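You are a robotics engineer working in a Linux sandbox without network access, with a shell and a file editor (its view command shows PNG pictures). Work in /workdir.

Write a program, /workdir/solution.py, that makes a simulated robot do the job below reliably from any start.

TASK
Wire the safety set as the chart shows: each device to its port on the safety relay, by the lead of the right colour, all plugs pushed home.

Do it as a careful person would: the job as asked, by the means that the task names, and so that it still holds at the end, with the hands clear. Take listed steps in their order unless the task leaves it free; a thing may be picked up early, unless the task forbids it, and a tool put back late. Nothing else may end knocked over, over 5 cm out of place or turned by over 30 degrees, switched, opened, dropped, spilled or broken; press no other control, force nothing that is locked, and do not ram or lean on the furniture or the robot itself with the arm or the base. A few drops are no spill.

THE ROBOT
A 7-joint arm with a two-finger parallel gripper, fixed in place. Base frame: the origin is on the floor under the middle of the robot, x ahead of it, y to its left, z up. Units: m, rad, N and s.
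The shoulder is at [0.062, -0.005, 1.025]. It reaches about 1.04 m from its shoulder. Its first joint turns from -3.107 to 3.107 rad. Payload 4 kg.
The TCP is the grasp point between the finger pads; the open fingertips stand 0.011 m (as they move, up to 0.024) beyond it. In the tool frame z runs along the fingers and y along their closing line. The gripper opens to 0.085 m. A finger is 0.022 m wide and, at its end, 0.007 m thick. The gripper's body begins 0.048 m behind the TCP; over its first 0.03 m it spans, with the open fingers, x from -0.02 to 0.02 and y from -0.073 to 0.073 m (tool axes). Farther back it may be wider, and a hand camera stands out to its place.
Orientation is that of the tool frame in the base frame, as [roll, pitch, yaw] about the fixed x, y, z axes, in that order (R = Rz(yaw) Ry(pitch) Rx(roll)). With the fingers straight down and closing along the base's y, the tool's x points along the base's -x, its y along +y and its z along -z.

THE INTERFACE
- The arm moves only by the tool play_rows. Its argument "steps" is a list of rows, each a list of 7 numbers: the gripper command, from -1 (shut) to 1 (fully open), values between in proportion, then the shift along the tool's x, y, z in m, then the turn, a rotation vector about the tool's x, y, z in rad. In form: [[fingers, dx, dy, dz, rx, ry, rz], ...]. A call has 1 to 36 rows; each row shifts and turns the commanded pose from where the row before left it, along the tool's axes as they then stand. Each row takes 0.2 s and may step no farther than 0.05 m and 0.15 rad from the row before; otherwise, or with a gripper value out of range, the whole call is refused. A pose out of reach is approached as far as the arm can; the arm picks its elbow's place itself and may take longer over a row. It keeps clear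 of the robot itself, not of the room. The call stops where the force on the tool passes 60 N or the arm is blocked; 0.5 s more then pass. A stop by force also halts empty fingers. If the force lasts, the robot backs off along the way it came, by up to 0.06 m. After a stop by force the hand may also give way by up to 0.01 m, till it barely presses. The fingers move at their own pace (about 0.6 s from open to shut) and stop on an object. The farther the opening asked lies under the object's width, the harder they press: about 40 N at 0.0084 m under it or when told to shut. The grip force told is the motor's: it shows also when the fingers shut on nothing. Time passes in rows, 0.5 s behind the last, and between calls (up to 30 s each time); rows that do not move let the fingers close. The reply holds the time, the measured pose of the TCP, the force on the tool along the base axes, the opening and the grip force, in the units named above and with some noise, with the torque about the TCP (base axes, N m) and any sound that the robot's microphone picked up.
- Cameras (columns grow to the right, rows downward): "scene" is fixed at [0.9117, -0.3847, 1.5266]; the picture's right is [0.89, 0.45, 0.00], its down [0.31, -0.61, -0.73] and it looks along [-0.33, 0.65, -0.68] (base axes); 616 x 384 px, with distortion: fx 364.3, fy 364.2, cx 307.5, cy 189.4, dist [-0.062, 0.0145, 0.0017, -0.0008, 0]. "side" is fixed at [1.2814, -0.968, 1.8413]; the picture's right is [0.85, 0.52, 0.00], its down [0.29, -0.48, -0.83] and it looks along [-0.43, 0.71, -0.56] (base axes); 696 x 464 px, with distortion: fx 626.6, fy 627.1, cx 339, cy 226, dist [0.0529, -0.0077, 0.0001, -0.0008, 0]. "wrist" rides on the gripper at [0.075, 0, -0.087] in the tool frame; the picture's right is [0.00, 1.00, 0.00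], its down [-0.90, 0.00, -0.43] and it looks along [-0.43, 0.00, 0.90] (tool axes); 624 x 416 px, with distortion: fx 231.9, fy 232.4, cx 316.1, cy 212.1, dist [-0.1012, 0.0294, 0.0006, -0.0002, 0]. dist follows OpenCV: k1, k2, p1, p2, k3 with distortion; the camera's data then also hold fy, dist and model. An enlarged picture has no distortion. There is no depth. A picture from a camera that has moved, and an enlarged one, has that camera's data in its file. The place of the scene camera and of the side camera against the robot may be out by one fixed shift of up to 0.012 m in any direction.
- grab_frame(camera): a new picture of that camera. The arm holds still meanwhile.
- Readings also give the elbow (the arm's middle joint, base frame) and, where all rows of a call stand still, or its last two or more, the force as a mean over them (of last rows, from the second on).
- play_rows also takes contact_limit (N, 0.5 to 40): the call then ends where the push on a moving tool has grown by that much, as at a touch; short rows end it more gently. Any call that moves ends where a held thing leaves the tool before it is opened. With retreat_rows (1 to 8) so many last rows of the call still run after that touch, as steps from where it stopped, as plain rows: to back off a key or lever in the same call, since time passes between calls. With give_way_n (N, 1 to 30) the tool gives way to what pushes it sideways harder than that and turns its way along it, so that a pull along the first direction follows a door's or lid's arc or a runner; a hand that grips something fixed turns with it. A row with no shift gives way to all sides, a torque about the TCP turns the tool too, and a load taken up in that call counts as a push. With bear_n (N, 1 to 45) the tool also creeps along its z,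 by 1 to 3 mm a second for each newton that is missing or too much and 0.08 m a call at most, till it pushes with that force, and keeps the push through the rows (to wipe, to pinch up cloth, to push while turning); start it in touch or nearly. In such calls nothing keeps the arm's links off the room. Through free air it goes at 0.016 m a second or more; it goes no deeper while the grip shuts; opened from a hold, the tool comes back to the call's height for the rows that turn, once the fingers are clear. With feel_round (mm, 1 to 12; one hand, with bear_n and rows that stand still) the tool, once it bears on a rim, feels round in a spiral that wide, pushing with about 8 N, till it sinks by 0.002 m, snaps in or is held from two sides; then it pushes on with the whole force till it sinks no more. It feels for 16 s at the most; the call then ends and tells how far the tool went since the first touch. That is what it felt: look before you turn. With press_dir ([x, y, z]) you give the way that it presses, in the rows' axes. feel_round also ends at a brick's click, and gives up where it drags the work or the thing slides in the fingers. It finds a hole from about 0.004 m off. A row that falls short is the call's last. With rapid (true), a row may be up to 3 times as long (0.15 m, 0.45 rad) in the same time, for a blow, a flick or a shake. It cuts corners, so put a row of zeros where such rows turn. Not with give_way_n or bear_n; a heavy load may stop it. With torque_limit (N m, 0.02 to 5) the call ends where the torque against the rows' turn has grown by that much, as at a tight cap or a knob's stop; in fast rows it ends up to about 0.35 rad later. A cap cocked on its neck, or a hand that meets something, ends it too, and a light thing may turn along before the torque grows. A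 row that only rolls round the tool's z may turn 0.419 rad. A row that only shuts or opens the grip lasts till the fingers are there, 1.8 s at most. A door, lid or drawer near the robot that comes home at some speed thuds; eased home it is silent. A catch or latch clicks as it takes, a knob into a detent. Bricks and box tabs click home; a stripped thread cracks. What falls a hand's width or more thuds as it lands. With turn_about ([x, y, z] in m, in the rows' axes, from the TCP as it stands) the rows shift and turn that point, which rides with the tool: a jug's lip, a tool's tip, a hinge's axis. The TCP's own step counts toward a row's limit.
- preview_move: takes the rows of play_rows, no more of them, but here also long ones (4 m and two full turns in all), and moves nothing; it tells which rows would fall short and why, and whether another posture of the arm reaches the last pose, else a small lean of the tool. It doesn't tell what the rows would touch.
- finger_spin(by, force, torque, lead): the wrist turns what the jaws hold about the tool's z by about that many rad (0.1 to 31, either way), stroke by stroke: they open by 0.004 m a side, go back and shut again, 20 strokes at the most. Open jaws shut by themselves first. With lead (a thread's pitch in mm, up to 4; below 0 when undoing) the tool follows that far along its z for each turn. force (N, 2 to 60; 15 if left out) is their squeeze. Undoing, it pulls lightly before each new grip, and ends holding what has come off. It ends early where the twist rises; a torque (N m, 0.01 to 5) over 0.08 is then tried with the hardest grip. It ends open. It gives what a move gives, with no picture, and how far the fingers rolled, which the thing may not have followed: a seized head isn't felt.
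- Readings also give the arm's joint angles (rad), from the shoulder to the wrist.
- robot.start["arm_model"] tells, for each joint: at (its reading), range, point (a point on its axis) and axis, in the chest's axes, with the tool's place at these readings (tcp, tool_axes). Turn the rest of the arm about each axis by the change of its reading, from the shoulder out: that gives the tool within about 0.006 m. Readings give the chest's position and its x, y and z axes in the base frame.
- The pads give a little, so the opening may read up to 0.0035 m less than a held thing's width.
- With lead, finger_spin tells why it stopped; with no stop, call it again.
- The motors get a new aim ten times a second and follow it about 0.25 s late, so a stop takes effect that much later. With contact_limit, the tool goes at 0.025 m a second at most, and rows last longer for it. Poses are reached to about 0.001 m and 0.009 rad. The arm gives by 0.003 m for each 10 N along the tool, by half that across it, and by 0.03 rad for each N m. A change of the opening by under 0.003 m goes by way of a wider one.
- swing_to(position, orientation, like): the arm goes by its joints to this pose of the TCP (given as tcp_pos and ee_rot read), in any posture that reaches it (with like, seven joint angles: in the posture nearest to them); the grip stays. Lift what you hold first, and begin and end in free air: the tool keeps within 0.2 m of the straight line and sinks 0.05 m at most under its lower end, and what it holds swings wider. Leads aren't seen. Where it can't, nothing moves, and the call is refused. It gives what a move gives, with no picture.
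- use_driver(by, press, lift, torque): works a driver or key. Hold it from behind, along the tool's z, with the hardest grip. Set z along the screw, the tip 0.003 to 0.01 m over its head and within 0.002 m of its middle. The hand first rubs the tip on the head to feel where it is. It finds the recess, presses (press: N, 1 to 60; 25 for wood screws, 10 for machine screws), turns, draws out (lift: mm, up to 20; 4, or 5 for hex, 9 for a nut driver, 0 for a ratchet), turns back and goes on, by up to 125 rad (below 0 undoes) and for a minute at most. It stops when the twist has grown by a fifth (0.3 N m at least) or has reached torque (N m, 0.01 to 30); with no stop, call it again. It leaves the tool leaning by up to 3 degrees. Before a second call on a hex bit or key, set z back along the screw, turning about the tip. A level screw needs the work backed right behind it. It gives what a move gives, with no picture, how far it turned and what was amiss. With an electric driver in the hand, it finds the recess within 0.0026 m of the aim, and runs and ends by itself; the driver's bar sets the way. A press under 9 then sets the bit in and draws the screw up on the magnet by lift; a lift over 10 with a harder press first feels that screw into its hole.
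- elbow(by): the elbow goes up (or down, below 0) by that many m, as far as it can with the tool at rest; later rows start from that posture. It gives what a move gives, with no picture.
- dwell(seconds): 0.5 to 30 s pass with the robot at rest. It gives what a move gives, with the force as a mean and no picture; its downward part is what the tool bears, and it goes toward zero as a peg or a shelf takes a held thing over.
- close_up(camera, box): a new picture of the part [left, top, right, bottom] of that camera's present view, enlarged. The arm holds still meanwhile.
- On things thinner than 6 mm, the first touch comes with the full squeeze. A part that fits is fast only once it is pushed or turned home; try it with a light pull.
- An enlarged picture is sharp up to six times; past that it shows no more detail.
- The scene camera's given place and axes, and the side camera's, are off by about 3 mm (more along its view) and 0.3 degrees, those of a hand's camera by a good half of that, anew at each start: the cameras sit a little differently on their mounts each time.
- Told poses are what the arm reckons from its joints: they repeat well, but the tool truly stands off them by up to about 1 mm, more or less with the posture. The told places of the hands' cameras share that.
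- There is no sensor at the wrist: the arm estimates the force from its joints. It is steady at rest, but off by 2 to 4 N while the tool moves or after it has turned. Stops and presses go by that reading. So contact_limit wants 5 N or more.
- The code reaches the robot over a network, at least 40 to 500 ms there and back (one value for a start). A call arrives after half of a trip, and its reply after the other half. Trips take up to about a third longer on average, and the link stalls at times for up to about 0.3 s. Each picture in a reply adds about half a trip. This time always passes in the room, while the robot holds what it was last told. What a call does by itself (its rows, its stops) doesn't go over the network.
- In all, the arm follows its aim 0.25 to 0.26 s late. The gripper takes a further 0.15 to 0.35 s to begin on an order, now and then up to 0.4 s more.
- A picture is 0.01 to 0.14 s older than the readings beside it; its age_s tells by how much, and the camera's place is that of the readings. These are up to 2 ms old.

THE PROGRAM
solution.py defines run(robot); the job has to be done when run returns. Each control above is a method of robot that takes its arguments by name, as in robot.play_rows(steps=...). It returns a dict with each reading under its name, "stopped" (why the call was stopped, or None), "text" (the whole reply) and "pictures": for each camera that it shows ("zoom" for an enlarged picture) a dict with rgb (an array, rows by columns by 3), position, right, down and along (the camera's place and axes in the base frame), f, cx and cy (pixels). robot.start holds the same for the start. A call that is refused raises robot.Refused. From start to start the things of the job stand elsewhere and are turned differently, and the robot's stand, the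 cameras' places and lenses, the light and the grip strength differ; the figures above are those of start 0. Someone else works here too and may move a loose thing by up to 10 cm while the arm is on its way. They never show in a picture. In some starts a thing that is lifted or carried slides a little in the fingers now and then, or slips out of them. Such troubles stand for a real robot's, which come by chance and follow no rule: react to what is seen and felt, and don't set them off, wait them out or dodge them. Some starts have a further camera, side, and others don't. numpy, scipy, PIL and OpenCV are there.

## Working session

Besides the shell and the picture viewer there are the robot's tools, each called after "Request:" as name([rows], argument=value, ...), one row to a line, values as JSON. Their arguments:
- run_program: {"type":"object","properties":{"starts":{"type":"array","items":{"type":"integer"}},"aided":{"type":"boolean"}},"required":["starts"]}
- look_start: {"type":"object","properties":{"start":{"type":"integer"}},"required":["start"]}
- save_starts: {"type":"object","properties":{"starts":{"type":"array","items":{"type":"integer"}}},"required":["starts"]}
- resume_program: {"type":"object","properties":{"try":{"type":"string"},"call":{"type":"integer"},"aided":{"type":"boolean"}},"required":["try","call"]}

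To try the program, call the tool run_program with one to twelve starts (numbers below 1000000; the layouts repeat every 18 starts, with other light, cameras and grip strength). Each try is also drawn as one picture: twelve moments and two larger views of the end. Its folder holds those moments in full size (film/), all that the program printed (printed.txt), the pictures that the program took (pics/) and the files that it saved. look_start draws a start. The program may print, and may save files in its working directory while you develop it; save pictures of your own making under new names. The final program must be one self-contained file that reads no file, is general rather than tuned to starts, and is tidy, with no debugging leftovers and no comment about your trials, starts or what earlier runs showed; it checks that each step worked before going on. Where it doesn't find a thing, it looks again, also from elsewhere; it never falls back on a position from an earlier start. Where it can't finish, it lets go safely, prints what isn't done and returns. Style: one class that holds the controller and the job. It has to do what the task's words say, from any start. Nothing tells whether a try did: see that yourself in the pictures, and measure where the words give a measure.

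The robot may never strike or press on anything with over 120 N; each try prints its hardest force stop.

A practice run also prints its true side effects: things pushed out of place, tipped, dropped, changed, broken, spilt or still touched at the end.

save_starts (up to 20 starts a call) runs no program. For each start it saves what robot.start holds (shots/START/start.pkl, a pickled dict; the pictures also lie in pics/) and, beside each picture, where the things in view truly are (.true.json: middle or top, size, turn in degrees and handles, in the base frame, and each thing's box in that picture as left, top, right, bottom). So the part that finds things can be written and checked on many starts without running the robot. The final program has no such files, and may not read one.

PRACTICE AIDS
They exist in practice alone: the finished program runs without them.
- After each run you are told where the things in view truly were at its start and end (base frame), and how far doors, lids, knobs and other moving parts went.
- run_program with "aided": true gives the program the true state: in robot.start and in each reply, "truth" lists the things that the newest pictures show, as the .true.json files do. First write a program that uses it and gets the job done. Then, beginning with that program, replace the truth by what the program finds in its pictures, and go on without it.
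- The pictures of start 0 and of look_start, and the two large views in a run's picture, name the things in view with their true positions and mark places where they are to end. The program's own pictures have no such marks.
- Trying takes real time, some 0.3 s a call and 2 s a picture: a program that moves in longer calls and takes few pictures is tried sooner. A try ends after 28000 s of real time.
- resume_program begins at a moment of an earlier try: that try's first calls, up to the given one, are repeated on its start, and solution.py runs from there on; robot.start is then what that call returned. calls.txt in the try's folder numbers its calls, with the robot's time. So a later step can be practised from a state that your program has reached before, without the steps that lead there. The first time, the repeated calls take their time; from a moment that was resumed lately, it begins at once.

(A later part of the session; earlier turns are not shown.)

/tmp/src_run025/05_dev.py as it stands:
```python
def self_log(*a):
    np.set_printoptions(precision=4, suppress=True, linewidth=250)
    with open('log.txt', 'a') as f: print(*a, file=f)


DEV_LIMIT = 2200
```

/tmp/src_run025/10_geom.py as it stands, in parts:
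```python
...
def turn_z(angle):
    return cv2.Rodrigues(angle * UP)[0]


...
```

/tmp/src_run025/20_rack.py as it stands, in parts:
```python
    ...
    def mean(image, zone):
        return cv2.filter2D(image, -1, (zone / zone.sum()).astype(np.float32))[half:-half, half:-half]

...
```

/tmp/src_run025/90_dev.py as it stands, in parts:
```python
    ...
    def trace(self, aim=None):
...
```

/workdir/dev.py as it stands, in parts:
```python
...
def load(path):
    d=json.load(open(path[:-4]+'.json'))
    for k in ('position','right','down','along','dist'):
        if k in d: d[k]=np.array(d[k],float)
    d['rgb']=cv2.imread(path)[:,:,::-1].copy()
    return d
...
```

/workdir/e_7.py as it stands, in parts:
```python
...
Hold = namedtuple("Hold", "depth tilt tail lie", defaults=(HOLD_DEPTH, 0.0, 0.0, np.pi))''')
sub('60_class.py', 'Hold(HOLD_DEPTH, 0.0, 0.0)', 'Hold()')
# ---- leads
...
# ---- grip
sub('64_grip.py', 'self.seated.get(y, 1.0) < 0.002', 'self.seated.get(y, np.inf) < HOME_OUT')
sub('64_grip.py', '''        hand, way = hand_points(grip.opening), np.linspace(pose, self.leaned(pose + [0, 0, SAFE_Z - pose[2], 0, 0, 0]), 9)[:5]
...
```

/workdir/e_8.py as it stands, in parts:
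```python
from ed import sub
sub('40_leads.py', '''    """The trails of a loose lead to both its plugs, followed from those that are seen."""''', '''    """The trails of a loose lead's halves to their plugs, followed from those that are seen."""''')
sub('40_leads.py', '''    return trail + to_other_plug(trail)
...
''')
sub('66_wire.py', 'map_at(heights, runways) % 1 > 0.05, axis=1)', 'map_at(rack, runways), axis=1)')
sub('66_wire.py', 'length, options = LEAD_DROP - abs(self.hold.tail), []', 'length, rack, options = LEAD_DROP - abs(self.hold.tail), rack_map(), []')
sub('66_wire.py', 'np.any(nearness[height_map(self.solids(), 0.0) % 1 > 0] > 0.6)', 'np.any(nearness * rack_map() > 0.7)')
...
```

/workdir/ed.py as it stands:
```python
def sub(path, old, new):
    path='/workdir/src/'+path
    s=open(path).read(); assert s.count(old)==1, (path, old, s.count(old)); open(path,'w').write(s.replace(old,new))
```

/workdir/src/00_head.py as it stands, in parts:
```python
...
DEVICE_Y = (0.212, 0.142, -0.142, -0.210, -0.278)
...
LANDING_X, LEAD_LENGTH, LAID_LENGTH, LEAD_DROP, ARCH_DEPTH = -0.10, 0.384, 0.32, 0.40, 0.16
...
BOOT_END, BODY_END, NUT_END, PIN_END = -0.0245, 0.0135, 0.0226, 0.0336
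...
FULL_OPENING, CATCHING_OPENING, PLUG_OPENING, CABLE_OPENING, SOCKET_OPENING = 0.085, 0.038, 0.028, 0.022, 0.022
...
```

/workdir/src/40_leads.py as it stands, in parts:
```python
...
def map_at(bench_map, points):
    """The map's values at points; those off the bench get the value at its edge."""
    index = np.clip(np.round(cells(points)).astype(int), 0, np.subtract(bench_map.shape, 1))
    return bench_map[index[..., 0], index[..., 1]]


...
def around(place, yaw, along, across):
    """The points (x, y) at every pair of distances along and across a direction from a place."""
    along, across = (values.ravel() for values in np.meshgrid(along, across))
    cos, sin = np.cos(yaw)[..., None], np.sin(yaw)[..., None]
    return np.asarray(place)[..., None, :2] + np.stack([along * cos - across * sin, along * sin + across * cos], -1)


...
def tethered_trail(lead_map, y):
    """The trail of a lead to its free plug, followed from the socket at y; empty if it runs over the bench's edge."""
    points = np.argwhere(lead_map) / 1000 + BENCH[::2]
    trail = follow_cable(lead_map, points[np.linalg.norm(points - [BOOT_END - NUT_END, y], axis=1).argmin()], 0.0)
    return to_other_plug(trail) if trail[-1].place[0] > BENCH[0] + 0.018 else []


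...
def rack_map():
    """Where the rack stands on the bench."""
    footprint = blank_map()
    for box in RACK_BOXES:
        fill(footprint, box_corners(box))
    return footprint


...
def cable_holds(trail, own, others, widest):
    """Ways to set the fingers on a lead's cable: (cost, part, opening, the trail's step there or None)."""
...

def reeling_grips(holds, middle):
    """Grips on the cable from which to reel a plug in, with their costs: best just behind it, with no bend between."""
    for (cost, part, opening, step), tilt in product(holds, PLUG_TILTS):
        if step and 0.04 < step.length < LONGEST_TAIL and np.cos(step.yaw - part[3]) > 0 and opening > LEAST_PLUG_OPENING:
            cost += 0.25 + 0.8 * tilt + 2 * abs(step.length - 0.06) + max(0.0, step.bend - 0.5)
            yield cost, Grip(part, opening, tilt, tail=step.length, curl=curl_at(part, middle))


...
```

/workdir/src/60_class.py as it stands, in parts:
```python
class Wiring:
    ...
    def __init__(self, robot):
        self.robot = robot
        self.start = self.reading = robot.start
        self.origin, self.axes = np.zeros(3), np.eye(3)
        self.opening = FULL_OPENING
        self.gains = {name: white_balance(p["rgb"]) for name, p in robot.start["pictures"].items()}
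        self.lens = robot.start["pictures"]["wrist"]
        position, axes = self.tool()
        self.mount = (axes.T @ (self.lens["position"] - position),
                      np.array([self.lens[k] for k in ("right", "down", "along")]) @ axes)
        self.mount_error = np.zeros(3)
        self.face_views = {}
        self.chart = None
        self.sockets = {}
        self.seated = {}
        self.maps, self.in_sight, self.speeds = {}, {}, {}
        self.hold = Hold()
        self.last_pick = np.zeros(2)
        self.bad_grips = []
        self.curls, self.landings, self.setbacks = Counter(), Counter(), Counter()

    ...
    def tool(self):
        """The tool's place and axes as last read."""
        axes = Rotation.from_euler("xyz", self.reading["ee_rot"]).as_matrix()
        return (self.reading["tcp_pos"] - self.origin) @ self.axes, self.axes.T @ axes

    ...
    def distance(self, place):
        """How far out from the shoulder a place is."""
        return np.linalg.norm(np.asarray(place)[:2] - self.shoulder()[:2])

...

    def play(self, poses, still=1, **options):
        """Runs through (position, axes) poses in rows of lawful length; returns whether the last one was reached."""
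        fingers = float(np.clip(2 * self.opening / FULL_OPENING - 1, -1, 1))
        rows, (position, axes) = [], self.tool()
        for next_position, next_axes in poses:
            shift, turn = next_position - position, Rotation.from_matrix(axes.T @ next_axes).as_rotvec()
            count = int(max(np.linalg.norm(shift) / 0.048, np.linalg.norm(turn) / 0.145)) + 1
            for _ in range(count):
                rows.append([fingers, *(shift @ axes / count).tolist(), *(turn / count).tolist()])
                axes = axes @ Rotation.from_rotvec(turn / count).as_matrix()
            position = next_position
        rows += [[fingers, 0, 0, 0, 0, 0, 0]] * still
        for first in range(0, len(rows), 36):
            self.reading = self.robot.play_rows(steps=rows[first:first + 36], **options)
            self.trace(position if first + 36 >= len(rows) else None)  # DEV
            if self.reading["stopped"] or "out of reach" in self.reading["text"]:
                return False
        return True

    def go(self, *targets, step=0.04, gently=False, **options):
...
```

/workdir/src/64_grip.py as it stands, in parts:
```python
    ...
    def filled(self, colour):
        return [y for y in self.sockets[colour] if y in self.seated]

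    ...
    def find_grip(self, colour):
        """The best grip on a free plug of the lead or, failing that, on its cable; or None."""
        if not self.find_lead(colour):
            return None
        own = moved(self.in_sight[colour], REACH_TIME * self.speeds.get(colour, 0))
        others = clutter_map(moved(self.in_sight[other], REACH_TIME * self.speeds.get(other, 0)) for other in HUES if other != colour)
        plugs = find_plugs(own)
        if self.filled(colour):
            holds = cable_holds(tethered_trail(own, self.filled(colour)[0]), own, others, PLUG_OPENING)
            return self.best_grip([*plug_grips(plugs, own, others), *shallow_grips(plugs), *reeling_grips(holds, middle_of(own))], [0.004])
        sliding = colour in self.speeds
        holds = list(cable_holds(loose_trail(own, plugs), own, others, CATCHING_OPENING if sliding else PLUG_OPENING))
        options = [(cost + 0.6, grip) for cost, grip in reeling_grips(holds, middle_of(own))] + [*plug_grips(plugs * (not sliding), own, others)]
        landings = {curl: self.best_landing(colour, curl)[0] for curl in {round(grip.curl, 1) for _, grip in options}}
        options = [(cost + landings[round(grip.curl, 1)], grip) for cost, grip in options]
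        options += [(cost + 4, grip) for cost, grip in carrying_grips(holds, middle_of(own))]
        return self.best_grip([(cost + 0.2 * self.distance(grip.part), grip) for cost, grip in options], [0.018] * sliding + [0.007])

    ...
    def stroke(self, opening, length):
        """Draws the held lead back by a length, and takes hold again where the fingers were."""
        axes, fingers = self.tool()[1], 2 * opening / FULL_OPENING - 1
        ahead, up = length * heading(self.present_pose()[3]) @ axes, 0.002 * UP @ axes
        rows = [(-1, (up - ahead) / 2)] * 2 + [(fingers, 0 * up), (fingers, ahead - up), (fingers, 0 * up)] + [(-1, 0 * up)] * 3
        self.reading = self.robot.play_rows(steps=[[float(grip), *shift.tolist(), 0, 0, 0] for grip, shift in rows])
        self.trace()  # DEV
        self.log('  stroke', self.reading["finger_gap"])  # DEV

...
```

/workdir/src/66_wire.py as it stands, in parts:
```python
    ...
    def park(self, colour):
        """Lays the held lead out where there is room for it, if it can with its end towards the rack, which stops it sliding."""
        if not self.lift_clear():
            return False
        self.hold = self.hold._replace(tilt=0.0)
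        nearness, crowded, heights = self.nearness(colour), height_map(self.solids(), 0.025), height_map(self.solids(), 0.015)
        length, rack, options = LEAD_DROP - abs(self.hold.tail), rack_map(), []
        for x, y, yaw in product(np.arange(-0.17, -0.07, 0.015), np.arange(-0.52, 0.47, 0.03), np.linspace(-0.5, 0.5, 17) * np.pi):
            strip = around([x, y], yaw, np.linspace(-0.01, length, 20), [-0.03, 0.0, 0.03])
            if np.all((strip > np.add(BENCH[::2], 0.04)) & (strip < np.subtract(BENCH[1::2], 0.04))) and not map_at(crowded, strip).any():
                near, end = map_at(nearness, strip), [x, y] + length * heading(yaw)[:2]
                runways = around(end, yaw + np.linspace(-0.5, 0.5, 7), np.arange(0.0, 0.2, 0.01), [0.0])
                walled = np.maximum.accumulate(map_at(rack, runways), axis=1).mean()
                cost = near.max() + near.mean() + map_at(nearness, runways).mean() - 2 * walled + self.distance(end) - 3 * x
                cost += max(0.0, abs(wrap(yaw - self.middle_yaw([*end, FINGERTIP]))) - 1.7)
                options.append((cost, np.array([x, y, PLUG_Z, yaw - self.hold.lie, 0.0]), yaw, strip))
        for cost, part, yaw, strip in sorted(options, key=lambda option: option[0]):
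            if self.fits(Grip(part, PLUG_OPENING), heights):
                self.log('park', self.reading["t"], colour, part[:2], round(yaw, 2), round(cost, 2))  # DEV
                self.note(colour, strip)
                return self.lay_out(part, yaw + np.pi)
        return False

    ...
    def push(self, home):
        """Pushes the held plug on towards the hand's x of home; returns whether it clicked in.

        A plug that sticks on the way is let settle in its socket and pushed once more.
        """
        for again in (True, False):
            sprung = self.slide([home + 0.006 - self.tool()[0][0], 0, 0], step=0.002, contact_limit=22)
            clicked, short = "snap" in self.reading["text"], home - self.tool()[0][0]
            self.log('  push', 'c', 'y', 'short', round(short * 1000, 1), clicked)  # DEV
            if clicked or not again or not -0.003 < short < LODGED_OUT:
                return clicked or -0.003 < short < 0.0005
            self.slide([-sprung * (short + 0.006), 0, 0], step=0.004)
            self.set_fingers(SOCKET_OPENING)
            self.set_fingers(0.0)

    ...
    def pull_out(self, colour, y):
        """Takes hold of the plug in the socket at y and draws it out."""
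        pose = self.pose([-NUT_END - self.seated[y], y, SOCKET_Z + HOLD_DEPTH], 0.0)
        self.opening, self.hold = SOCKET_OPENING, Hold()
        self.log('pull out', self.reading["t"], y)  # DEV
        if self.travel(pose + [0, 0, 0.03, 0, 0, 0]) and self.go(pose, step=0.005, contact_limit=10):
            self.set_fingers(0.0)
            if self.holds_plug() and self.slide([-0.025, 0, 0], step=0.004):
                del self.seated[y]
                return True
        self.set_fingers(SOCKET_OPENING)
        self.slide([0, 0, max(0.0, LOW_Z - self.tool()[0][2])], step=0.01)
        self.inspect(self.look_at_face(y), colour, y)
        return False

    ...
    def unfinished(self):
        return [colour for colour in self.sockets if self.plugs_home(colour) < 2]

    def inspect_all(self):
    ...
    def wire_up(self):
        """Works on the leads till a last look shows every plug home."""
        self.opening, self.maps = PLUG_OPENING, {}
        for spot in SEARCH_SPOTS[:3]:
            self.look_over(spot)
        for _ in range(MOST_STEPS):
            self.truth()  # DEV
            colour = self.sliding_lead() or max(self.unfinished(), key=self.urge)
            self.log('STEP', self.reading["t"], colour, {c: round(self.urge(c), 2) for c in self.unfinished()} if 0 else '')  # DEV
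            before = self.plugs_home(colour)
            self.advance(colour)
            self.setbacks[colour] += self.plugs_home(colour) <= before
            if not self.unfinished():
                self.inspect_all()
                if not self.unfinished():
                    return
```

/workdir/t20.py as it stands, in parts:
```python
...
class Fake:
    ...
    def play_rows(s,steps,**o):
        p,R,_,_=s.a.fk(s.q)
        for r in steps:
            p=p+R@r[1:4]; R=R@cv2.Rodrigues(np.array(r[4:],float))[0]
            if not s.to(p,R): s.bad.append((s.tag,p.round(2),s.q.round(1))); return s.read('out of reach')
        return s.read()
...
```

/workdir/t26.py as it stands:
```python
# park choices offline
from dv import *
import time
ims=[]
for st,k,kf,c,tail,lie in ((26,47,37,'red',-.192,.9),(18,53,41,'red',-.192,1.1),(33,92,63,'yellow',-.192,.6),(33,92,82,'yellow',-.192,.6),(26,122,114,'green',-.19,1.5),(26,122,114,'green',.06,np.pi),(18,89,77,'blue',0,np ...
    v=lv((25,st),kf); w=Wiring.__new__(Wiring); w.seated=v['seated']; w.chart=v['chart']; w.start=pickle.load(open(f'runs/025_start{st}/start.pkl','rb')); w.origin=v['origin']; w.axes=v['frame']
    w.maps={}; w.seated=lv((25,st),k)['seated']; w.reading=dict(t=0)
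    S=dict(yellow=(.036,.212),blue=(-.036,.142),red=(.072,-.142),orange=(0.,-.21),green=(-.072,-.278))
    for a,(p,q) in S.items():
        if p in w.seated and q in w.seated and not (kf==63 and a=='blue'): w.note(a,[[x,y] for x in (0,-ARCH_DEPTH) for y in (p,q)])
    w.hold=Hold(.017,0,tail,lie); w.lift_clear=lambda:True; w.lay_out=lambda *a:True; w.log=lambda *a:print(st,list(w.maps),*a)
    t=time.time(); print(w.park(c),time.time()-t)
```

```bash
cd /workdir; python3 - <<'EOF'
from ed import sub
sub('66_wire.py', '''                runways = around(end, yaw + np.linspace(-0.5, 0.5, 7), np.arange(0.0, 0.2, 0.01), [0.0])
                walled = np.maximum.accumulate(map_at(rack, runways), axis=1).mean()
                cost = near.max() + near.mean() + map_at(nearness, runways).mean() - 2 * walled + self.distance(end) - 3 * x
''', '''                courses = yaw + np.linspace(-0.5, 0.5, 7)
                meets = end[1] - end[0] * np.tan(courses)
                walled = np.mean((end[0] < 0) & (np.cos(courses) > 0.3) & (DEVICE_Y[-1] - 0.01 < meets) & (meets < DEVICE_Y[0] + 0.01))
                cost = near.max() + near.mean() + near.reshape(3, -1)[:, -6:].max() - 2 * walled + self.distance(end) - 3 * x
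''')
sub('66_wire.py', 'length, rack, options = LEAD_DROP - abs(self.hold.tail), rack_map(), []', 'length, options = LEAD_DROP - abs(self.hold.tail), []')
EOF
./build.sh; python3 t26.py
```

```text
26 ['orange'] park 0 red [-0.14 -0.49] 1.18 -0.16
True 0.7297091484069824
18 ['orange'] park 0 red [-0.14 -0.49] 1.18 -0.12
True 0.6322920322418213
33 ['red', 'orange'] park 0 yellow [-0.14 -0.49] 1.18 -0.12
True 0.7438883781433105
33 ['blue', 'red', 'orange'] park 0 yellow [-0.14 -0.49] 1.18 -0.12
True 0.6320595741271973
26 ['yellow', 'blue', 'red', 'orange'] park 0 green [-0.14 -0.49] 1.18 -0.16
True 0.6288468837738037
26 ['yellow', 'blue', 'red', 'orange'] park 0 green [-0.08  0.44] -0.59 0.98
True 1.0883748531341553
18 ['red', 'orange'] park 0 blue [-0.08  0.14] 1.57 0.93
True 1.0822782516479492
```

View /workdir/pics/m.png

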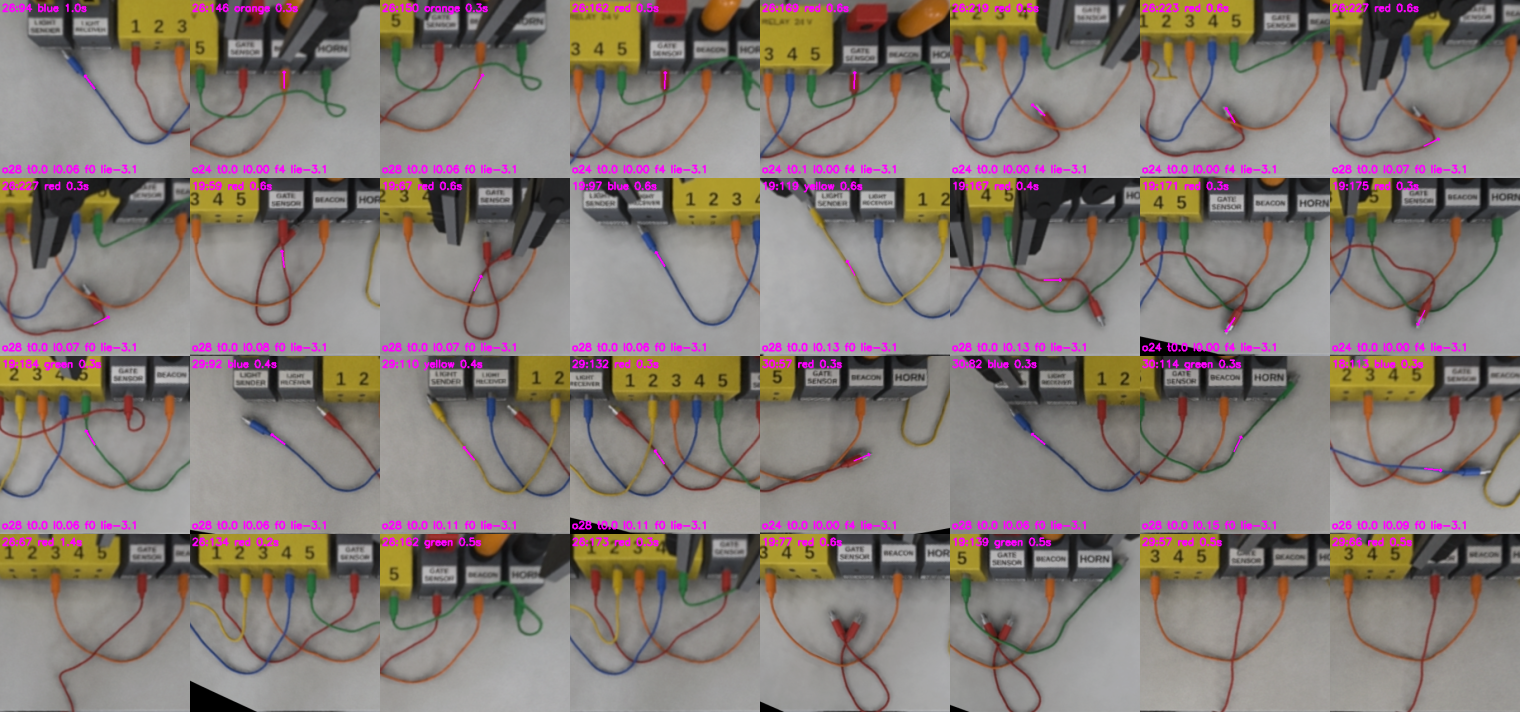

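```bash
cd /workdir; python3 - <<'EOF'
from ed import sub
sub('64_grip.py', '''            holds = cable_holds(tethered_trail(own, self.filled(colour)[0]), own, others, PLUG_OPENING)
''', '''            y = self.filled(colour)[0]
            holds = [hold for hold in cable_holds(tethered_trail(own, y), own, others, PLUG_OPENING) if not leads_to_socket(hold[1], y)]
''')
sub('40_leads.py', '''def reeling_grips(''', '''def leads_to_socket(part, y):
    """Whether a stretch of cable heads for the plug in the socket at y from close by."""
    along, across, _ = ([BOOT_END - NUT_END, y, 0.0] - part[:3]) @ turn_z(part[3])
    return 0 < along < 0.12 and abs(across) < 0.03


def reeling_grips(''')
sub('60_class.py', '''    def play(self, poses, still=1, **options):
        """Runs through (position, axes) poses in rows of lawful length; returns whether the last one was reached."""
        fingers = float(np.clip(2 * self.opening / FULL_OPENING - 1, -1, 1))
''', '''    def send(self, rows, **options):
        """Plays rows that begin with an opening in place of the gripper command; returns whether all were done."""
        steps = [[float(np.clip(2 * opening / FULL_OPENING - 1, -1, 1)), *map(float, move)] for opening, *move in rows]
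        self.reading = self.robot.play_rows(steps=steps, **options)
        self.popped |= self.hears("pop")
        return not self.reading["stopped"] and "out of reach" not in self.reading["text"]

    def hears(self, sound):
        return any(line.startswith("heard") and sound in line for line in self.reading["text"].splitlines())

    def play(self, poses, still=1, **options):
        """Runs through (position, axes) poses in rows of lawful length; returns whether the last one was reached."""
''')
sub('60_class.py', '''rows.append([fingers, *(shift @ axes / count).tolist(), *(turn / count).tolist()])''', '''rows.append([self.opening, *shift @ axes / count, *turn / count])''')
sub('60_class.py', '''        rows += [[fingers, 0, 0, 0, 0, 0, 0]] * still
        for first in range(0, len(rows), 36):
            self.reading = self.robot.play_rows(steps=rows[first:first + 36], **options)
            self.trace(position if first + 36 >= len(rows) else None)  # DEV
            if self.reading["stopped"] or "out of reach" in self.reading["text"]:
                return False
        return True
''', '''        rows += [[self.opening, 0, 0, 0, 0, 0, 0]] * still
        self.aim_at = position  # DEV
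        return all(self.send(rows[first:first + 36], **options) for first in range(0, len(rows), 36))
''')
sub('60_class.py', '''        self.popped |= self.hears("pop")
''', '''        self.trace(self.__dict__.pop('aim_at', None))  # DEV
        self.popped |= self.hears("pop")
''')
sub('60_class.py', '''        self.seated = {}
''', '''        self.seated, self.popped = {}, False
''')
sub('64_grip.py', '''        axes, fingers = self.tool()[1], 2 * opening / FULL_OPENING - 1
''', '''        axes = self.tool()[1]
''')
sub('64_grip.py', '''        rows = [(-1, (up - ahead) / 2)] * 2 + [(fingers, 0 * up), (fingers, ahead - up), (fingers, 0 * up)] + [(-1, 0 * up)] * 3
        self.reading = self.robot.play_rows(steps=[[float(grip), *shift.tolist(), 0, 0, 0] for grip, shift in rows])
        self.trace()  # DEV
''', '''        rows = [(0.0, (up - ahead) / 2)] * 2 + [(opening, 0 * up), (opening, ahead - up), (opening, 0 * up)] + [(0.0, 0 * up)] * 3
        self.send([[gap, *shift, 0, 0, 0] for gap, shift in rows])
''')
sub('66_wire.py', '''"snap" in self.reading["text"], home''', '''self.hears("snap"), home''')
sub('66_wire.py', '''                del self.seated[y]
''', '''                del self.seated[y]
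                self.popped = False
''')
sub('66_wire.py', '''            if not self.unfinished():
                self.inspect_all()
''', '''            if self.popped or not self.unfinished():
                self.popped = False
                self.inspect_all()
''')
sub('05_dev.py', '2200', '1600')
EOF
./build.sh; python3 chk.py | grep -v "unused local"; grep -h -o "heard.*" runs/02*/log.txt | sed -E 's/ stopped.*| stops so.*| out of.*//' | sort | uniq -c | sort -rn | head; python3 - <<'EOF'
import pickle
print(repr(pickle.load(open('/workdir/runs/025_start26/start.pkl','rb'))['text'][:300]))
EOF
grep -h "heard" runs/025_start26/log.txt | head -2 | cut -c100-400
```

```text
unused globals set()
undefined attrs {'__dict__'}
unused {'saved', 'aim_at'}
long lines [(1122, 182), (1430, 207), (1439, 284), (1440, 288), (1442, 193), (1457, 190)]
    368 heard: snap
    101 heard: pop
      2 heard: thud, thud
      1 heard: thud
't: 0.0\ntcp_pos: [0.2557, 0.3632, 1.0813]\nee_rot: [3.142, 0.002, -3.14]\nforce: [0.0, 0.0, 0.0]\nft_torque: [0.0, 0.0, 0.0]\nfinger_gap: 0.0853\ngrip_force: 0.0\njoint angles: [1.037, 0.244, -0.049, 1.463, 0.012, 1.435, 2.058]\nelbow: [0.1162, 0.084, 1.4329]\nchest position: [0.0, -0.0, 1.0248]\nchest axes: '
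.2   2.8] gap 0.0147 J [-0.1  1.  -0.8  1.4 -2.4 -1.1 -0. ] heard: snap
.6   5.9] gap 0.0147 J [ 0.3  0.9 -0.7  1.6 -2.5 -0.9 -0.5] heard: snap
```

```bash
cd /workdir; sed -i 's/line.startswith("heard") and sound in line/"heard" in line and sound in line/' src/60_class.py; ./build.sh
```

```text
(no output)
```

Request:
run_program(starts=[80,98,54,72,69,87,105,57,55,56], aided=true)

```text
start 80: the program ran to its end; ended at 1228 s after 561 calls; force stops 0; side effects: none; picture: runs/026_start80/film.png
truly, at the start (base frame, m): yellow lead middle [0.801, 0.065, 0.743]; yellow plug middle [0.795, 0.178, 0.748], turned -12.0 degrees; yellow plug middle [0.849, 0.167, 0.748], turned -12.0 degrees; blue lead middle [0.199, 0.694, 0.743]; blue plug middle [0.265, 0.786, 0.748], turned -50.0 degrees; blue plug middle [0.301, 0.743, 0.748], turned -50.0 degrees; red lead middle [0.363, 0.568, 0.747]; red plug middle [0.399, 0.605, 0.748], turned -8.0 degrees; red plug middle [0.454, 0.597, 0.748], turned -8.0 degrees; orange lead middle [0.398, 0.266, 0.743]; orange plug middle [0.258, 0.403, 0.748], turned -139.0 degrees; orange plug middle [0.54, 0.131, 0.748], turned 51.0 degrees; green lead middle [0.805, -0.013, 0.745]; green plug middle [0.875, 0.076, 0.748], turned -53.0 degrees; green plug middle [0.91, 0.032, 0.748], turned -52.0 degrees; wiring chart middle [0.697, 0.471, 0.873], turned -52.0 degrees
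truly, at the end (base frame, m): yellow lead middle [0.277, 0.344, 0.763]; yellow plug middle [0.413, 0.341, 0.778], turned -45.0 degrees; yellow plug middle [0.288, 0.465, 0.778], turned -45.0 degrees; blue lead middle [0.329, 0.285, 0.759]; blue plug middle [0.338, 0.416, 0.778], turned -45.0 degrees; blue plug middle [0.464, 0.29, 0.778], turned -45.0 degrees; red lead middle [0.417, 0.25, 0.764]; red plug middle [0.387, 0.366, 0.778], turned -45.0 degrees; red plug middle [0.539, 0.215, 0.778], turned -45.0 degrees; orange lead middle [0.443, 0.188, 0.756]; orange plug middle [0.438, 0.315, 0.778], turned -45.0 degrees; orange plug middle [0.587, 0.167, 0.778], turned 136.0 degrees; green lead middle [0.502, 0.126, 0.767]; green plug middle [0.635, 0.119, 0.778], turned 135.0 degrees; green plug middle [0.489, 0.265, 0.778], turned 135.0 degrees; wiring chart middle [0.697, 0.471, 0.873], turned -52.0 degrees
All leads are wired and pushed home.

start 98: the program ran to its end; ended at 1602 s after 793 calls; force stops 0; side effects: none; picture: runs/026_start98/film.png
truly, at the start (base frame, m): yellow lead middle [0.801, 0.065, 0.743]; yellow plug middle [0.795, 0.178, 0.748], turned -12.0 degrees; yellow plug middle [0.85, 0.167, 0.748], turned -12.0 degrees; blue lead middle [0.199, 0.694, 0.743]; blue plug middle [0.265, 0.786, 0.748], turned -50.0 degrees; blue plug middle [0.301, 0.743, 0.748], turned -50.0 degrees; red lead middle [0.363, 0.568, 0.747]; red plug middle [0.399, 0.605, 0.748], turned -8.0 degrees; red plug middle [0.454, 0.597, 0.748], turned -8.0 degrees; orange lead middle [0.398, 0.266, 0.743]; orange plug middle [0.258, 0.403, 0.748], turned -139.0 degrees; orange plug middle [0.54, 0.131, 0.748], turned 51.0 degrees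; green lead middle [0.805, -0.013, 0.745]; green plug middle [0.875, 0.076, 0.748], turned -53.0 degrees; green plug middle [0.91, 0.032, 0.748], turned -52.0 degrees
truly, at the end (base frame, m): yellow lead middle [0.281, 0.332, 0.76]; yellow plug middle [0.288, 0.465, 0.778], turned -45.0 degrees; yellow plug middle [0.412, 0.34, 0.777], turned -45.0 degrees; blue lead middle [0.332, 0.282, 0.758]; blue plug middle [0.338, 0.416, 0.778], turned -45.0 degrees; blue plug middle [0.464, 0.29, 0.778], turned -45.0 degrees; red lead middle [0.557, -0.128, 0.621]; red plug middle [0.563, -0.098, 0.754], turned -127.0 degrees; red plug middle [0.559, -0.128, 0.461], turned 109.0 degrees; orange lead middle [0.45, 0.176, 0.757]; orange plug middle [0.438, 0.315, 0.778], turned -44.0 degrees; orange plug middle [0.587, 0.167, 0.778], turned 136.0 degrees; green lead middle [0.495, 0.126, 0.759]; green plug middle [0.489, 0.264, 0.778], turned -45.0 degrees; green plug middle [0.635, 0.119, 0.778], turned -44.0 degrees; wiring chart middle [0.697, 0.471, 0.873], turned -52.0 degrees
dev stop KeyboardInterrupt('dev limit') ['red']

start 54: the program ran to its end; ended at 813 s after 447 calls; force stops 0; side effects: none; picture: runs/026_start54/film.png
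truly, at the start (base frame, m): yellow lead middle [0.587, 0.078, 0.743]; yellow plug middle [0.689, 0.126, 0.748], turned -79.0 degrees; yellow plug middle [0.7, 0.072, 0.748], turned -79.0 degrees; blue lead middle [0.224, 0.7, 0.743]; blue plug middle [0.29, 0.793, 0.748], turned -50.0 degrees; blue plug middle [0.326, 0.75, 0.748], turned -50.0 degrees; red lead middle [0.379, 0.609, 0.744]; red plug middle [0.45, 0.667, 0.748], turned -39.0 degrees; red plug middle [0.493, 0.632, 0.748], turned -39.0 degrees; orange lead middle [0.4, 0.344, 0.743]; orange plug middle [0.245, 0.464, 0.748], turned -133.0 degrees; orange plug middle [0.556, 0.226, 0.748], turned 58.0 degrees; green lead middle [0.851, -0.005, 0.743]; green plug middle [0.858, 0.109, 0.748], turned -18.0 degrees; green plug middle [0.91, 0.092, 0.748], turned -18.0 degrees
truly, at the end (base frame, m): yellow lead middle [0.317, 0.367, 0.759]; yellow plug middle [0.324, 0.501, 0.778], turned -45.0 degrees; yellow plug middle [0.448, 0.376, 0.778], turned -45.0 degrees; blue lead middle [0.366, 0.319, 0.76]; blue plug middle [0.373, 0.451, 0.778], turned -45.0 degrees; blue plug middle [0.499, 0.325, 0.778], turned -45.0 degrees; red lead middle [0.43, 0.272, 0.758]; red plug middle [0.423, 0.402, 0.778], turned -45.0 degrees; red plug middle [0.574, 0.25, 0.778], turned -45.0 degrees; orange lead middle [0.485, 0.211, 0.756]; orange plug middle [0.622, 0.202, 0.778], turned 136.0 degrees; orange plug middle [0.474, 0.351, 0.778], turned 135.0 degrees; green lead middle [0.533, 0.161, 0.76]; green plug middle [0.525, 0.3, 0.778], turned -45.0 degrees; green plug middle [0.67, 0.154, 0.778], turned -45.0 degrees; wiring chart middle [0.789, 0.442, 0.873], turned -36.0 degrees
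All leads are wired and pushed home.

start 72: the program ran to its end; ended at 1071 s after 514 calls; force stops 0; side effects: none; picture: runs/026_start72/film.png
truly, at the start (base frame, m): yellow lead middle [0.587, 0.078, 0.743]; yellow plug middle [0.689, 0.126, 0.748], turned -79.0 degrees; yellow plug middle [0.7, 0.072, 0.748], turned -79.0 degrees; blue lead middle [0.224, 0.701, 0.743]; blue plug middle [0.29, 0.793, 0.748], turned -50.0 degrees; blue plug middle [0.326, 0.75, 0.748], turned -50.0 degrees; red lead middle [0.379, 0.609, 0.744]; red plug middle [0.45, 0.668, 0.748], turned -39.0 degrees; red plug middle [0.493, 0.632, 0.748], turned -39.0 degrees; orange lead middle [0.4, 0.344, 0.743]; orange plug middle [0.245, 0.464, 0.748], turned -133.0 degrees; orange plug middle [0.556, 0.226, 0.748], turned 58.0 degrees; green lead middle [0.851, -0.004, 0.743]; green plug middle [0.858, 0.109, 0.748], turned -18.0 degrees; green plug middle [0.91, 0.092, 0.748], turned -18.0 degrees
truly, at the end (base frame, m): yellow lead middle [0.315, 0.369, 0.759]; yellow plug middle [0.324, 0.501, 0.778], turned -45.0 degrees; yellow plug middle [0.447, 0.377, 0.778], turned -47.0 degrees; blue lead middle [0.366, 0.319, 0.757]; blue plug middle [0.373, 0.451, 0.778], turned -46.0 degrees; blue plug middle [0.498, 0.325, 0.777], turned -45.0 degrees; red lead middle [0.458, 0.316, 0.77]; red plug middle [0.574, 0.25, 0.778], turned -45.0 degrees; red plug middle [0.423, 0.402, 0.778], turned -45.0 degrees; orange lead middle [0.485, 0.212, 0.756]; orange plug middle [0.474, 0.351, 0.778], turned -45.0 degrees; orange plug middle [0.622, 0.202, 0.778], turned -44.0 degrees; green lead middle [0.53, 0.162, 0.759]; green plug middle [0.525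, 0.3, 0.778], turned -45.0 degrees; green plug middle [0.67, 0.154, 0.778], turned -45.0 degrees; wiring chart middle [0.789, 0.442, 0.873], turned -36.0 degrees
All leads are wired and pushed home.

start 69: the program ran to its end; ended at 903 s after 465 calls; force stops 0; side effects: none; picture: runs/026_start69/film.png
truly, at the start (base frame, m): yellow lead middle [0.769, 0.214, 0.745]; yellow plug middle [0.755, 0.321, 0.748], turned -47.0 degrees; yellow plug middle [0.793, 0.281, 0.748], turned -47.0 degrees; blue lead middle [0.146, 0.703, 0.743]; blue plug middle [0.251, 0.746, 0.748], turned -82.0 degrees; blue plug middle [0.259, 0.691, 0.748], turned -82.0 degrees; red lead middle [0.279, 0.628, 0.743]; red plug middle [0.352, 0.713, 0.748], turned -55.0 degrees; red plug middle [0.384, 0.668, 0.748], turned -55.0 degrees; orange lead middle [0.467, 0.245, 0.743]; orange plug middle [0.313, 0.366, 0.748], turned -133.0 degrees; orange plug middle [0.623, 0.127, 0.748], turned 58.0 degrees; green lead middle [0.735, -0.039, 0.743]; green plug middle [0.821, 0.035, 0.748], turned -64.0 degrees; green plug middle [0.846, -0.015, 0.748], turned -64.0 degrees
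truly, at the end (base frame, m): yellow lead middle [0.337, 0.359, 0.763]; yellow plug middle [0.324, 0.501, 0.778], turned -45.0 degrees; yellow plug middle [0.448, 0.376, 0.778], turned -45.0 degrees; blue lead middle [0.367, 0.318, 0.758]; blue plug middle [0.373, 0.451, 0.778], turned -45.0 degrees; blue plug middle [0.499, 0.325, 0.778], turned -45.0 degrees; red lead middle [0.434, 0.261, 0.758]; red plug middle [0.423, 0.402, 0.778], turned -45.0 degrees; red plug middle [0.574, 0.25, 0.778], turned -45.0 degrees; orange lead middle [0.485, 0.211, 0.756]; orange plug middle [0.622, 0.202, 0.778], turned 134.0 degrees; orange plug middle [0.474, 0.351, 0.778], turned 135.0 degrees; green lead middle [0.53, 0.161, 0.759]; green plug middle [0.525, 0.3, 0.778], turned -45.0 degrees; green plug middle [0.67, 0.154, 0.778], turned -45.0 degrees
All leads are wired and pushed home.

start 87: the program ran to its end; ended at 760 s after 410 calls; force stops 0; side effects: none; picture: runs/026_start87/film.png
truly, at the start (base frame, m): yellow lead middle [0.769, 0.214, 0.745]; yellow plug middle [0.755, 0.321, 0.748], turned -47.0 degrees; yellow plug middle [0.793, 0.281, 0.748], turned -47.0 degrees; blue lead middle [0.146, 0.703, 0.743]; blue plug middle [0.251, 0.746, 0.748], turned -82.0 degrees; blue plug middle [0.259, 0.691, 0.748], turned -82.0 degrees; red lead middle [0.279, 0.628, 0.743]; red plug middle [0.352, 0.713, 0.748], turned -55.0 degrees; red plug middle [0.384, 0.667, 0.748], turned -55.0 degrees; orange lead middle [0.467, 0.245, 0.743]; orange plug middle [0.313, 0.366, 0.748], turned -133.0 degrees; orange plug middle [0.623, 0.126, 0.748], turned 58.0 degrees; green lead middle [0.735, -0.039, 0.743]; green plug middle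 [0.821, 0.035, 0.748], turned -64.0 degrees; green plug middle [0.846, -0.015, 0.748], turned -64.0 degrees
truly, at the end (base frame, m): yellow lead middle [0.336, 0.359, 0.764]; yellow plug middle [0.324, 0.501, 0.778], turned -45.0 degrees; yellow plug middle [0.448, 0.376, 0.778], turned -45.0 degrees; blue lead middle [0.367, 0.318, 0.759]; blue plug middle [0.373, 0.451, 0.778], turned -45.0 degrees; blue plug middle [0.499, 0.325, 0.778], turned -45.0 degrees; red lead middle [0.434, 0.261, 0.757]; red plug middle [0.423, 0.401, 0.778], turned -45.0 degrees; red plug middle [0.574, 0.25, 0.778], turned -45.0 degrees; orange lead middle [0.486, 0.211, 0.756]; orange plug middle [0.474, 0.351, 0.778], turned -45.0 degrees; orange plug middle [0.622, 0.202, 0.778], turned 135.0 degrees; green lead middle [0.529, 0.162, 0.759]; green plug middle [0.525, 0.3, 0.778], turned -45.0 degrees; green plug middle [0.67, 0.154, 0.778], turned -45.0 degrees
All leads are wired and pushed home.

start 105: the program ran to its end; ended at 880 s after 483 calls; force stops 0; side effects: none; picture: runs/026_start105/film.png
truly, at the start (base frame, m): yellow lead middle [0.769, 0.214, 0.745]; yellow plug middle [0.755, 0.321, 0.748], turned -47.0 degrees; yellow plug middle [0.793, 0.281, 0.748], turned -47.0 degrees; blue lead middle [0.146, 0.703, 0.743]; blue plug middle [0.251, 0.746, 0.748], turned -82.0 degrees; blue plug middle [0.259, 0.691, 0.748], turned -82.0 degrees; red lead middle [0.279, 0.628, 0.743]; red plug middle [0.352, 0.713, 0.748], turned -55.0 degrees; red plug middle [0.384, 0.668, 0.748], turned -55.0 degrees; orange lead middle [0.467, 0.245, 0.743]; orange plug middle [0.313, 0.366, 0.748], turned -133.0 degrees; orange plug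 middle [0.623, 0.127, 0.748], turned 58.0 degrees; green lead middle [0.735, -0.039, 0.743]; green plug middle [0.821, 0.035, 0.748], turned -64.0 degrees; green plug middle [0.846, -0.015, 0.748], turned -64.0 degrees
truly, at the end (base frame, m): yellow lead middle [0.325, 0.368, 0.759]; yellow plug middle [0.448, 0.376, 0.778], turned -45.0 degrees; yellow plug middle [0.324, 0.501, 0.778], turned 135.0 degrees; blue lead middle [0.367, 0.318, 0.758]; blue plug middle [0.373, 0.451, 0.778], turned -45.0 degrees; blue plug middle [0.499, 0.325, 0.778], turned -45.0 degrees; red lead middle [0.435, 0.261, 0.758]; red plug middle [0.423, 0.402, 0.778], turned -45.0 degrees; red plug middle [0.574, 0.25, 0.778], turned -45.0 degrees; orange lead middle [0.484, 0.212, 0.756]; orange plug middle [0.622, 0.202, 0.778], turned 134.0 degrees; orange plug middle [0.474, 0.351, 0.778], turned 135.0 degrees; green lead middle [0.53, 0.161, 0.759]; green plug middle [0.525, 0.3, 0.778], turned -45.0 degrees; green plug middle [0.67, 0.154, 0.778], turned -45.0 degrees
All leads are wired and pushed home.

start 57: the program ran to its end; ended at 1213 s after 570 calls; force stops 0; side effects: none; picture: runs/026_start57/film.png
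truly, at the start (base frame, m): yellow lead middle [0.613, 0.039, 0.743]; yellow plug middle [0.667, 0.138, 0.748], turned -43.0 degrees; yellow plug middle [0.708, 0.1, 0.748], turned -43.0 degrees; blue lead middle [0.11, 0.664, 0.743]; blue plug middle [0.137, 0.773, 0.748], turned -28.0 degrees; blue plug middle [0.186, 0.747, 0.748], turned -28.0 degrees; red lead middle [0.288, 0.655, 0.743]; red plug middle [0.328, 0.761, 0.748], turned -35.0 degrees; red plug middle [0.373, 0.729, 0.748], turned -35.0 degrees; orange lead middle [0.444, 0.32, 0.743]; orange plug middle [0.302, 0.455, 0.748], turned -139.0 degrees; orange plug middle [0.587, 0.186, 0.748], turned 52.0 degrees; green lead middle [0.889, 0.049, 0.743]; green plug middle [0.885, 0.162, 0.748], turned -12.0 degrees; green plug middle [0.939, 0.151, 0.748], turned -12.0 degrees
truly, at the end (base frame, m): yellow lead middle [0.282, 0.402, 0.761]; yellow plug middle [0.288, 0.536, 0.778], turned -45.0 degrees; yellow plug middle [0.413, 0.412, 0.778], turned -45.0 degrees; blue lead middle [0.33, 0.354, 0.759]; blue plug middle [0.338, 0.487, 0.778], turned -45.0 degrees; blue plug middle [0.464, 0.361, 0.778], turned -45.0 degrees; red lead middle [0.399, 0.297, 0.757]; red plug middle [0.387, 0.436, 0.778], turned -44.0 degrees; red plug middle [0.539, 0.286, 0.778], turned -45.0 degrees; orange lead middle [0.449, 0.247, 0.756]; orange plug middle [0.587, 0.238, 0.778], turned 134.0 degrees; orange plug middle [0.438, 0.386, 0.778], turned 135.0 degrees; green lead middle [0.5, 0.203, 0.759]; green plug middle [0.635, 0.189, 0.779], turned -44.0 degrees; green plug middle [0.489, 0.335, 0.778], turned -45.0 degrees; wiring chart middle [0.715, 0.536, 0.873], turned -36.0 degrees
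All leads are wired and pushed home.

start 55: the program ran to its end; ended at 741 s after 371 calls; force stops 0; side effects: none; picture: runs/026_start55/film.png
truly, at the start (base frame, m): yellow lead middle [0.418, -0.279, 0.743]; yellow plug middle [0.531, -0.274, 0.748], turned -102.0 degrees; yellow plug middle [0.519, -0.328, 0.748], turned -102.0 degrees; blue lead middle [0.38, 0.488, 0.743]; blue plug middle [0.493, 0.484, 0.748], turned -106.0 degrees; blue plug middle [0.478, 0.431, 0.748], turned -106.0 degrees; red lead middle [0.531, 0.398, 0.743]; red plug middle [0.644, 0.425, 0.748], turned -103.0 degrees; red plug middle [0.631, 0.371, 0.748], turned -103.0 degrees; orange lead middle [0.388, 0.097, 0.743]; orange plug middle [0.397, 0.293, 0.748], turned 172.0 degrees; orange plug middle [0.382, -0.098, 0.748], turned 3.0 degrees; green lead middle [0.445, -0.492, 0.743]; green plug middle [0.535, -0.423, 0.748], turned -67.0 degrees; green plug middle [0.557, -0.474, 0.748], turned -67.0 degrees; wiring chart middle [0.777, -0.079, 0.873], turned -94.0 degrees
truly, at the end (base frame, m): yellow lead middle [0.384, 0.185, 0.76]; yellow plug middle [0.483, 0.275, 0.778], turned -90.0 degrees; yellow plug middle [0.483, 0.099, 0.778], turned -90.0 degrees; blue lead middle [0.384, 0.115, 0.758]; blue plug middle [0.483, 0.205, 0.778], turned -90.0 degrees; blue plug middle [0.483, 0.027, 0.778], turned -90.0 degrees; red lead middle [0.424, 0.028, 0.767]; red plug middle [0.483, 0.135, 0.778], turned -90.0 degrees; red plug middle [0.483, -0.079, 0.778], turned -90.0 degrees; orange lead middle [0.391, -0.043, 0.756]; orange plug middle [0.483, -0.147, 0.778], turned 89.0 degrees; orange plug middle [0.483, 0.063, 0.778],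 turned 91.0 degrees; green lead middle [0.389, -0.11, 0.759]; green plug middle [0.483, -0.009, 0.778], turned -90.0 degrees; green plug middle [0.483, -0.215, 0.778], turned -90.0 degrees; wiring chart middle [0.777, -0.079, 0.873], turned -94.0 degrees
All leads are wired and pushed home.

start 56: the program ran to its end; ended at 892 s after 457 calls; force stops 0; side effects: none; picture: runs/026_start56/film.png
truly, at the start (base frame, m): yellow lead middle [0.58, -0.416, 0.743]; yellow plug middle [0.678, -0.36, 0.748], turned -75.0 degrees; yellow plug middle [0.693, -0.414, 0.748], turned -75.0 degrees; blue lead middle [0.365, 0.387, 0.743]; blue plug middle [0.476, 0.41, 0.748], turned -92.0 degrees; blue plug middle [0.474, 0.355, 0.748], turned -92.0 degrees; red lead middle [0.56, 0.295, 0.743]; red plug middle [0.667, 0.329, 0.748], turned -87.0 degrees; red plug middle [0.67, 0.273, 0.748], turned -87.0 degrees; orange lead middle [0.387, -0.03, 0.743]; orange plug middle [0.39, 0.166, 0.748], turned 174.0 degrees; orange plug middle [0.387, -0.226, 0.748], turned 5.0 degrees; green lead middle [0.503, -0.485, 0.743]; green plug middle [0.617, -0.494, 0.748], turned -104.0 degrees; green plug middle [0.598, -0.545, 0.748], turned -111.0 degrees
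truly, at the end (base frame, m): yellow lead middle [0.384, 0.084, 0.76]; yellow plug middle [0.483, 0.175, 0.777], turned -90.0 degrees; yellow plug middle [0.483, -0.001, 0.778], turned -90.0 degrees; blue lead middle [0.384, 0.014, 0.759]; blue plug middle [0.483, 0.105, 0.778], turned -90.0 degrees; blue plug middle [0.483, -0.073, 0.778], turned -90.0 degrees; red lead middle [0.392, -0.072, 0.757]; red plug middle [0.483, 0.035, 0.778], turned -90.0 degrees; red plug middle [0.483, -0.179, 0.778], turned -90.0 degrees; orange lead middle [0.392, -0.144, 0.756]; orange plug middle [0.483, -0.247, 0.778], turned 88.0 degrees; orange plug middle [0.483, -0.037, 0.778], turned 90.0 degrees; green lead middle [0.389, -0.211, 0.76]; green plug middle [0.483, -0.109, 0.778], turned -90.0 degrees; green plug middle [0.483, -0.315, 0.779], turned -90.0 degrees; wiring chart middle [0.732, -0.019, 0.873], turned -89.0 degrees
All leads are wired and pushed home.
```

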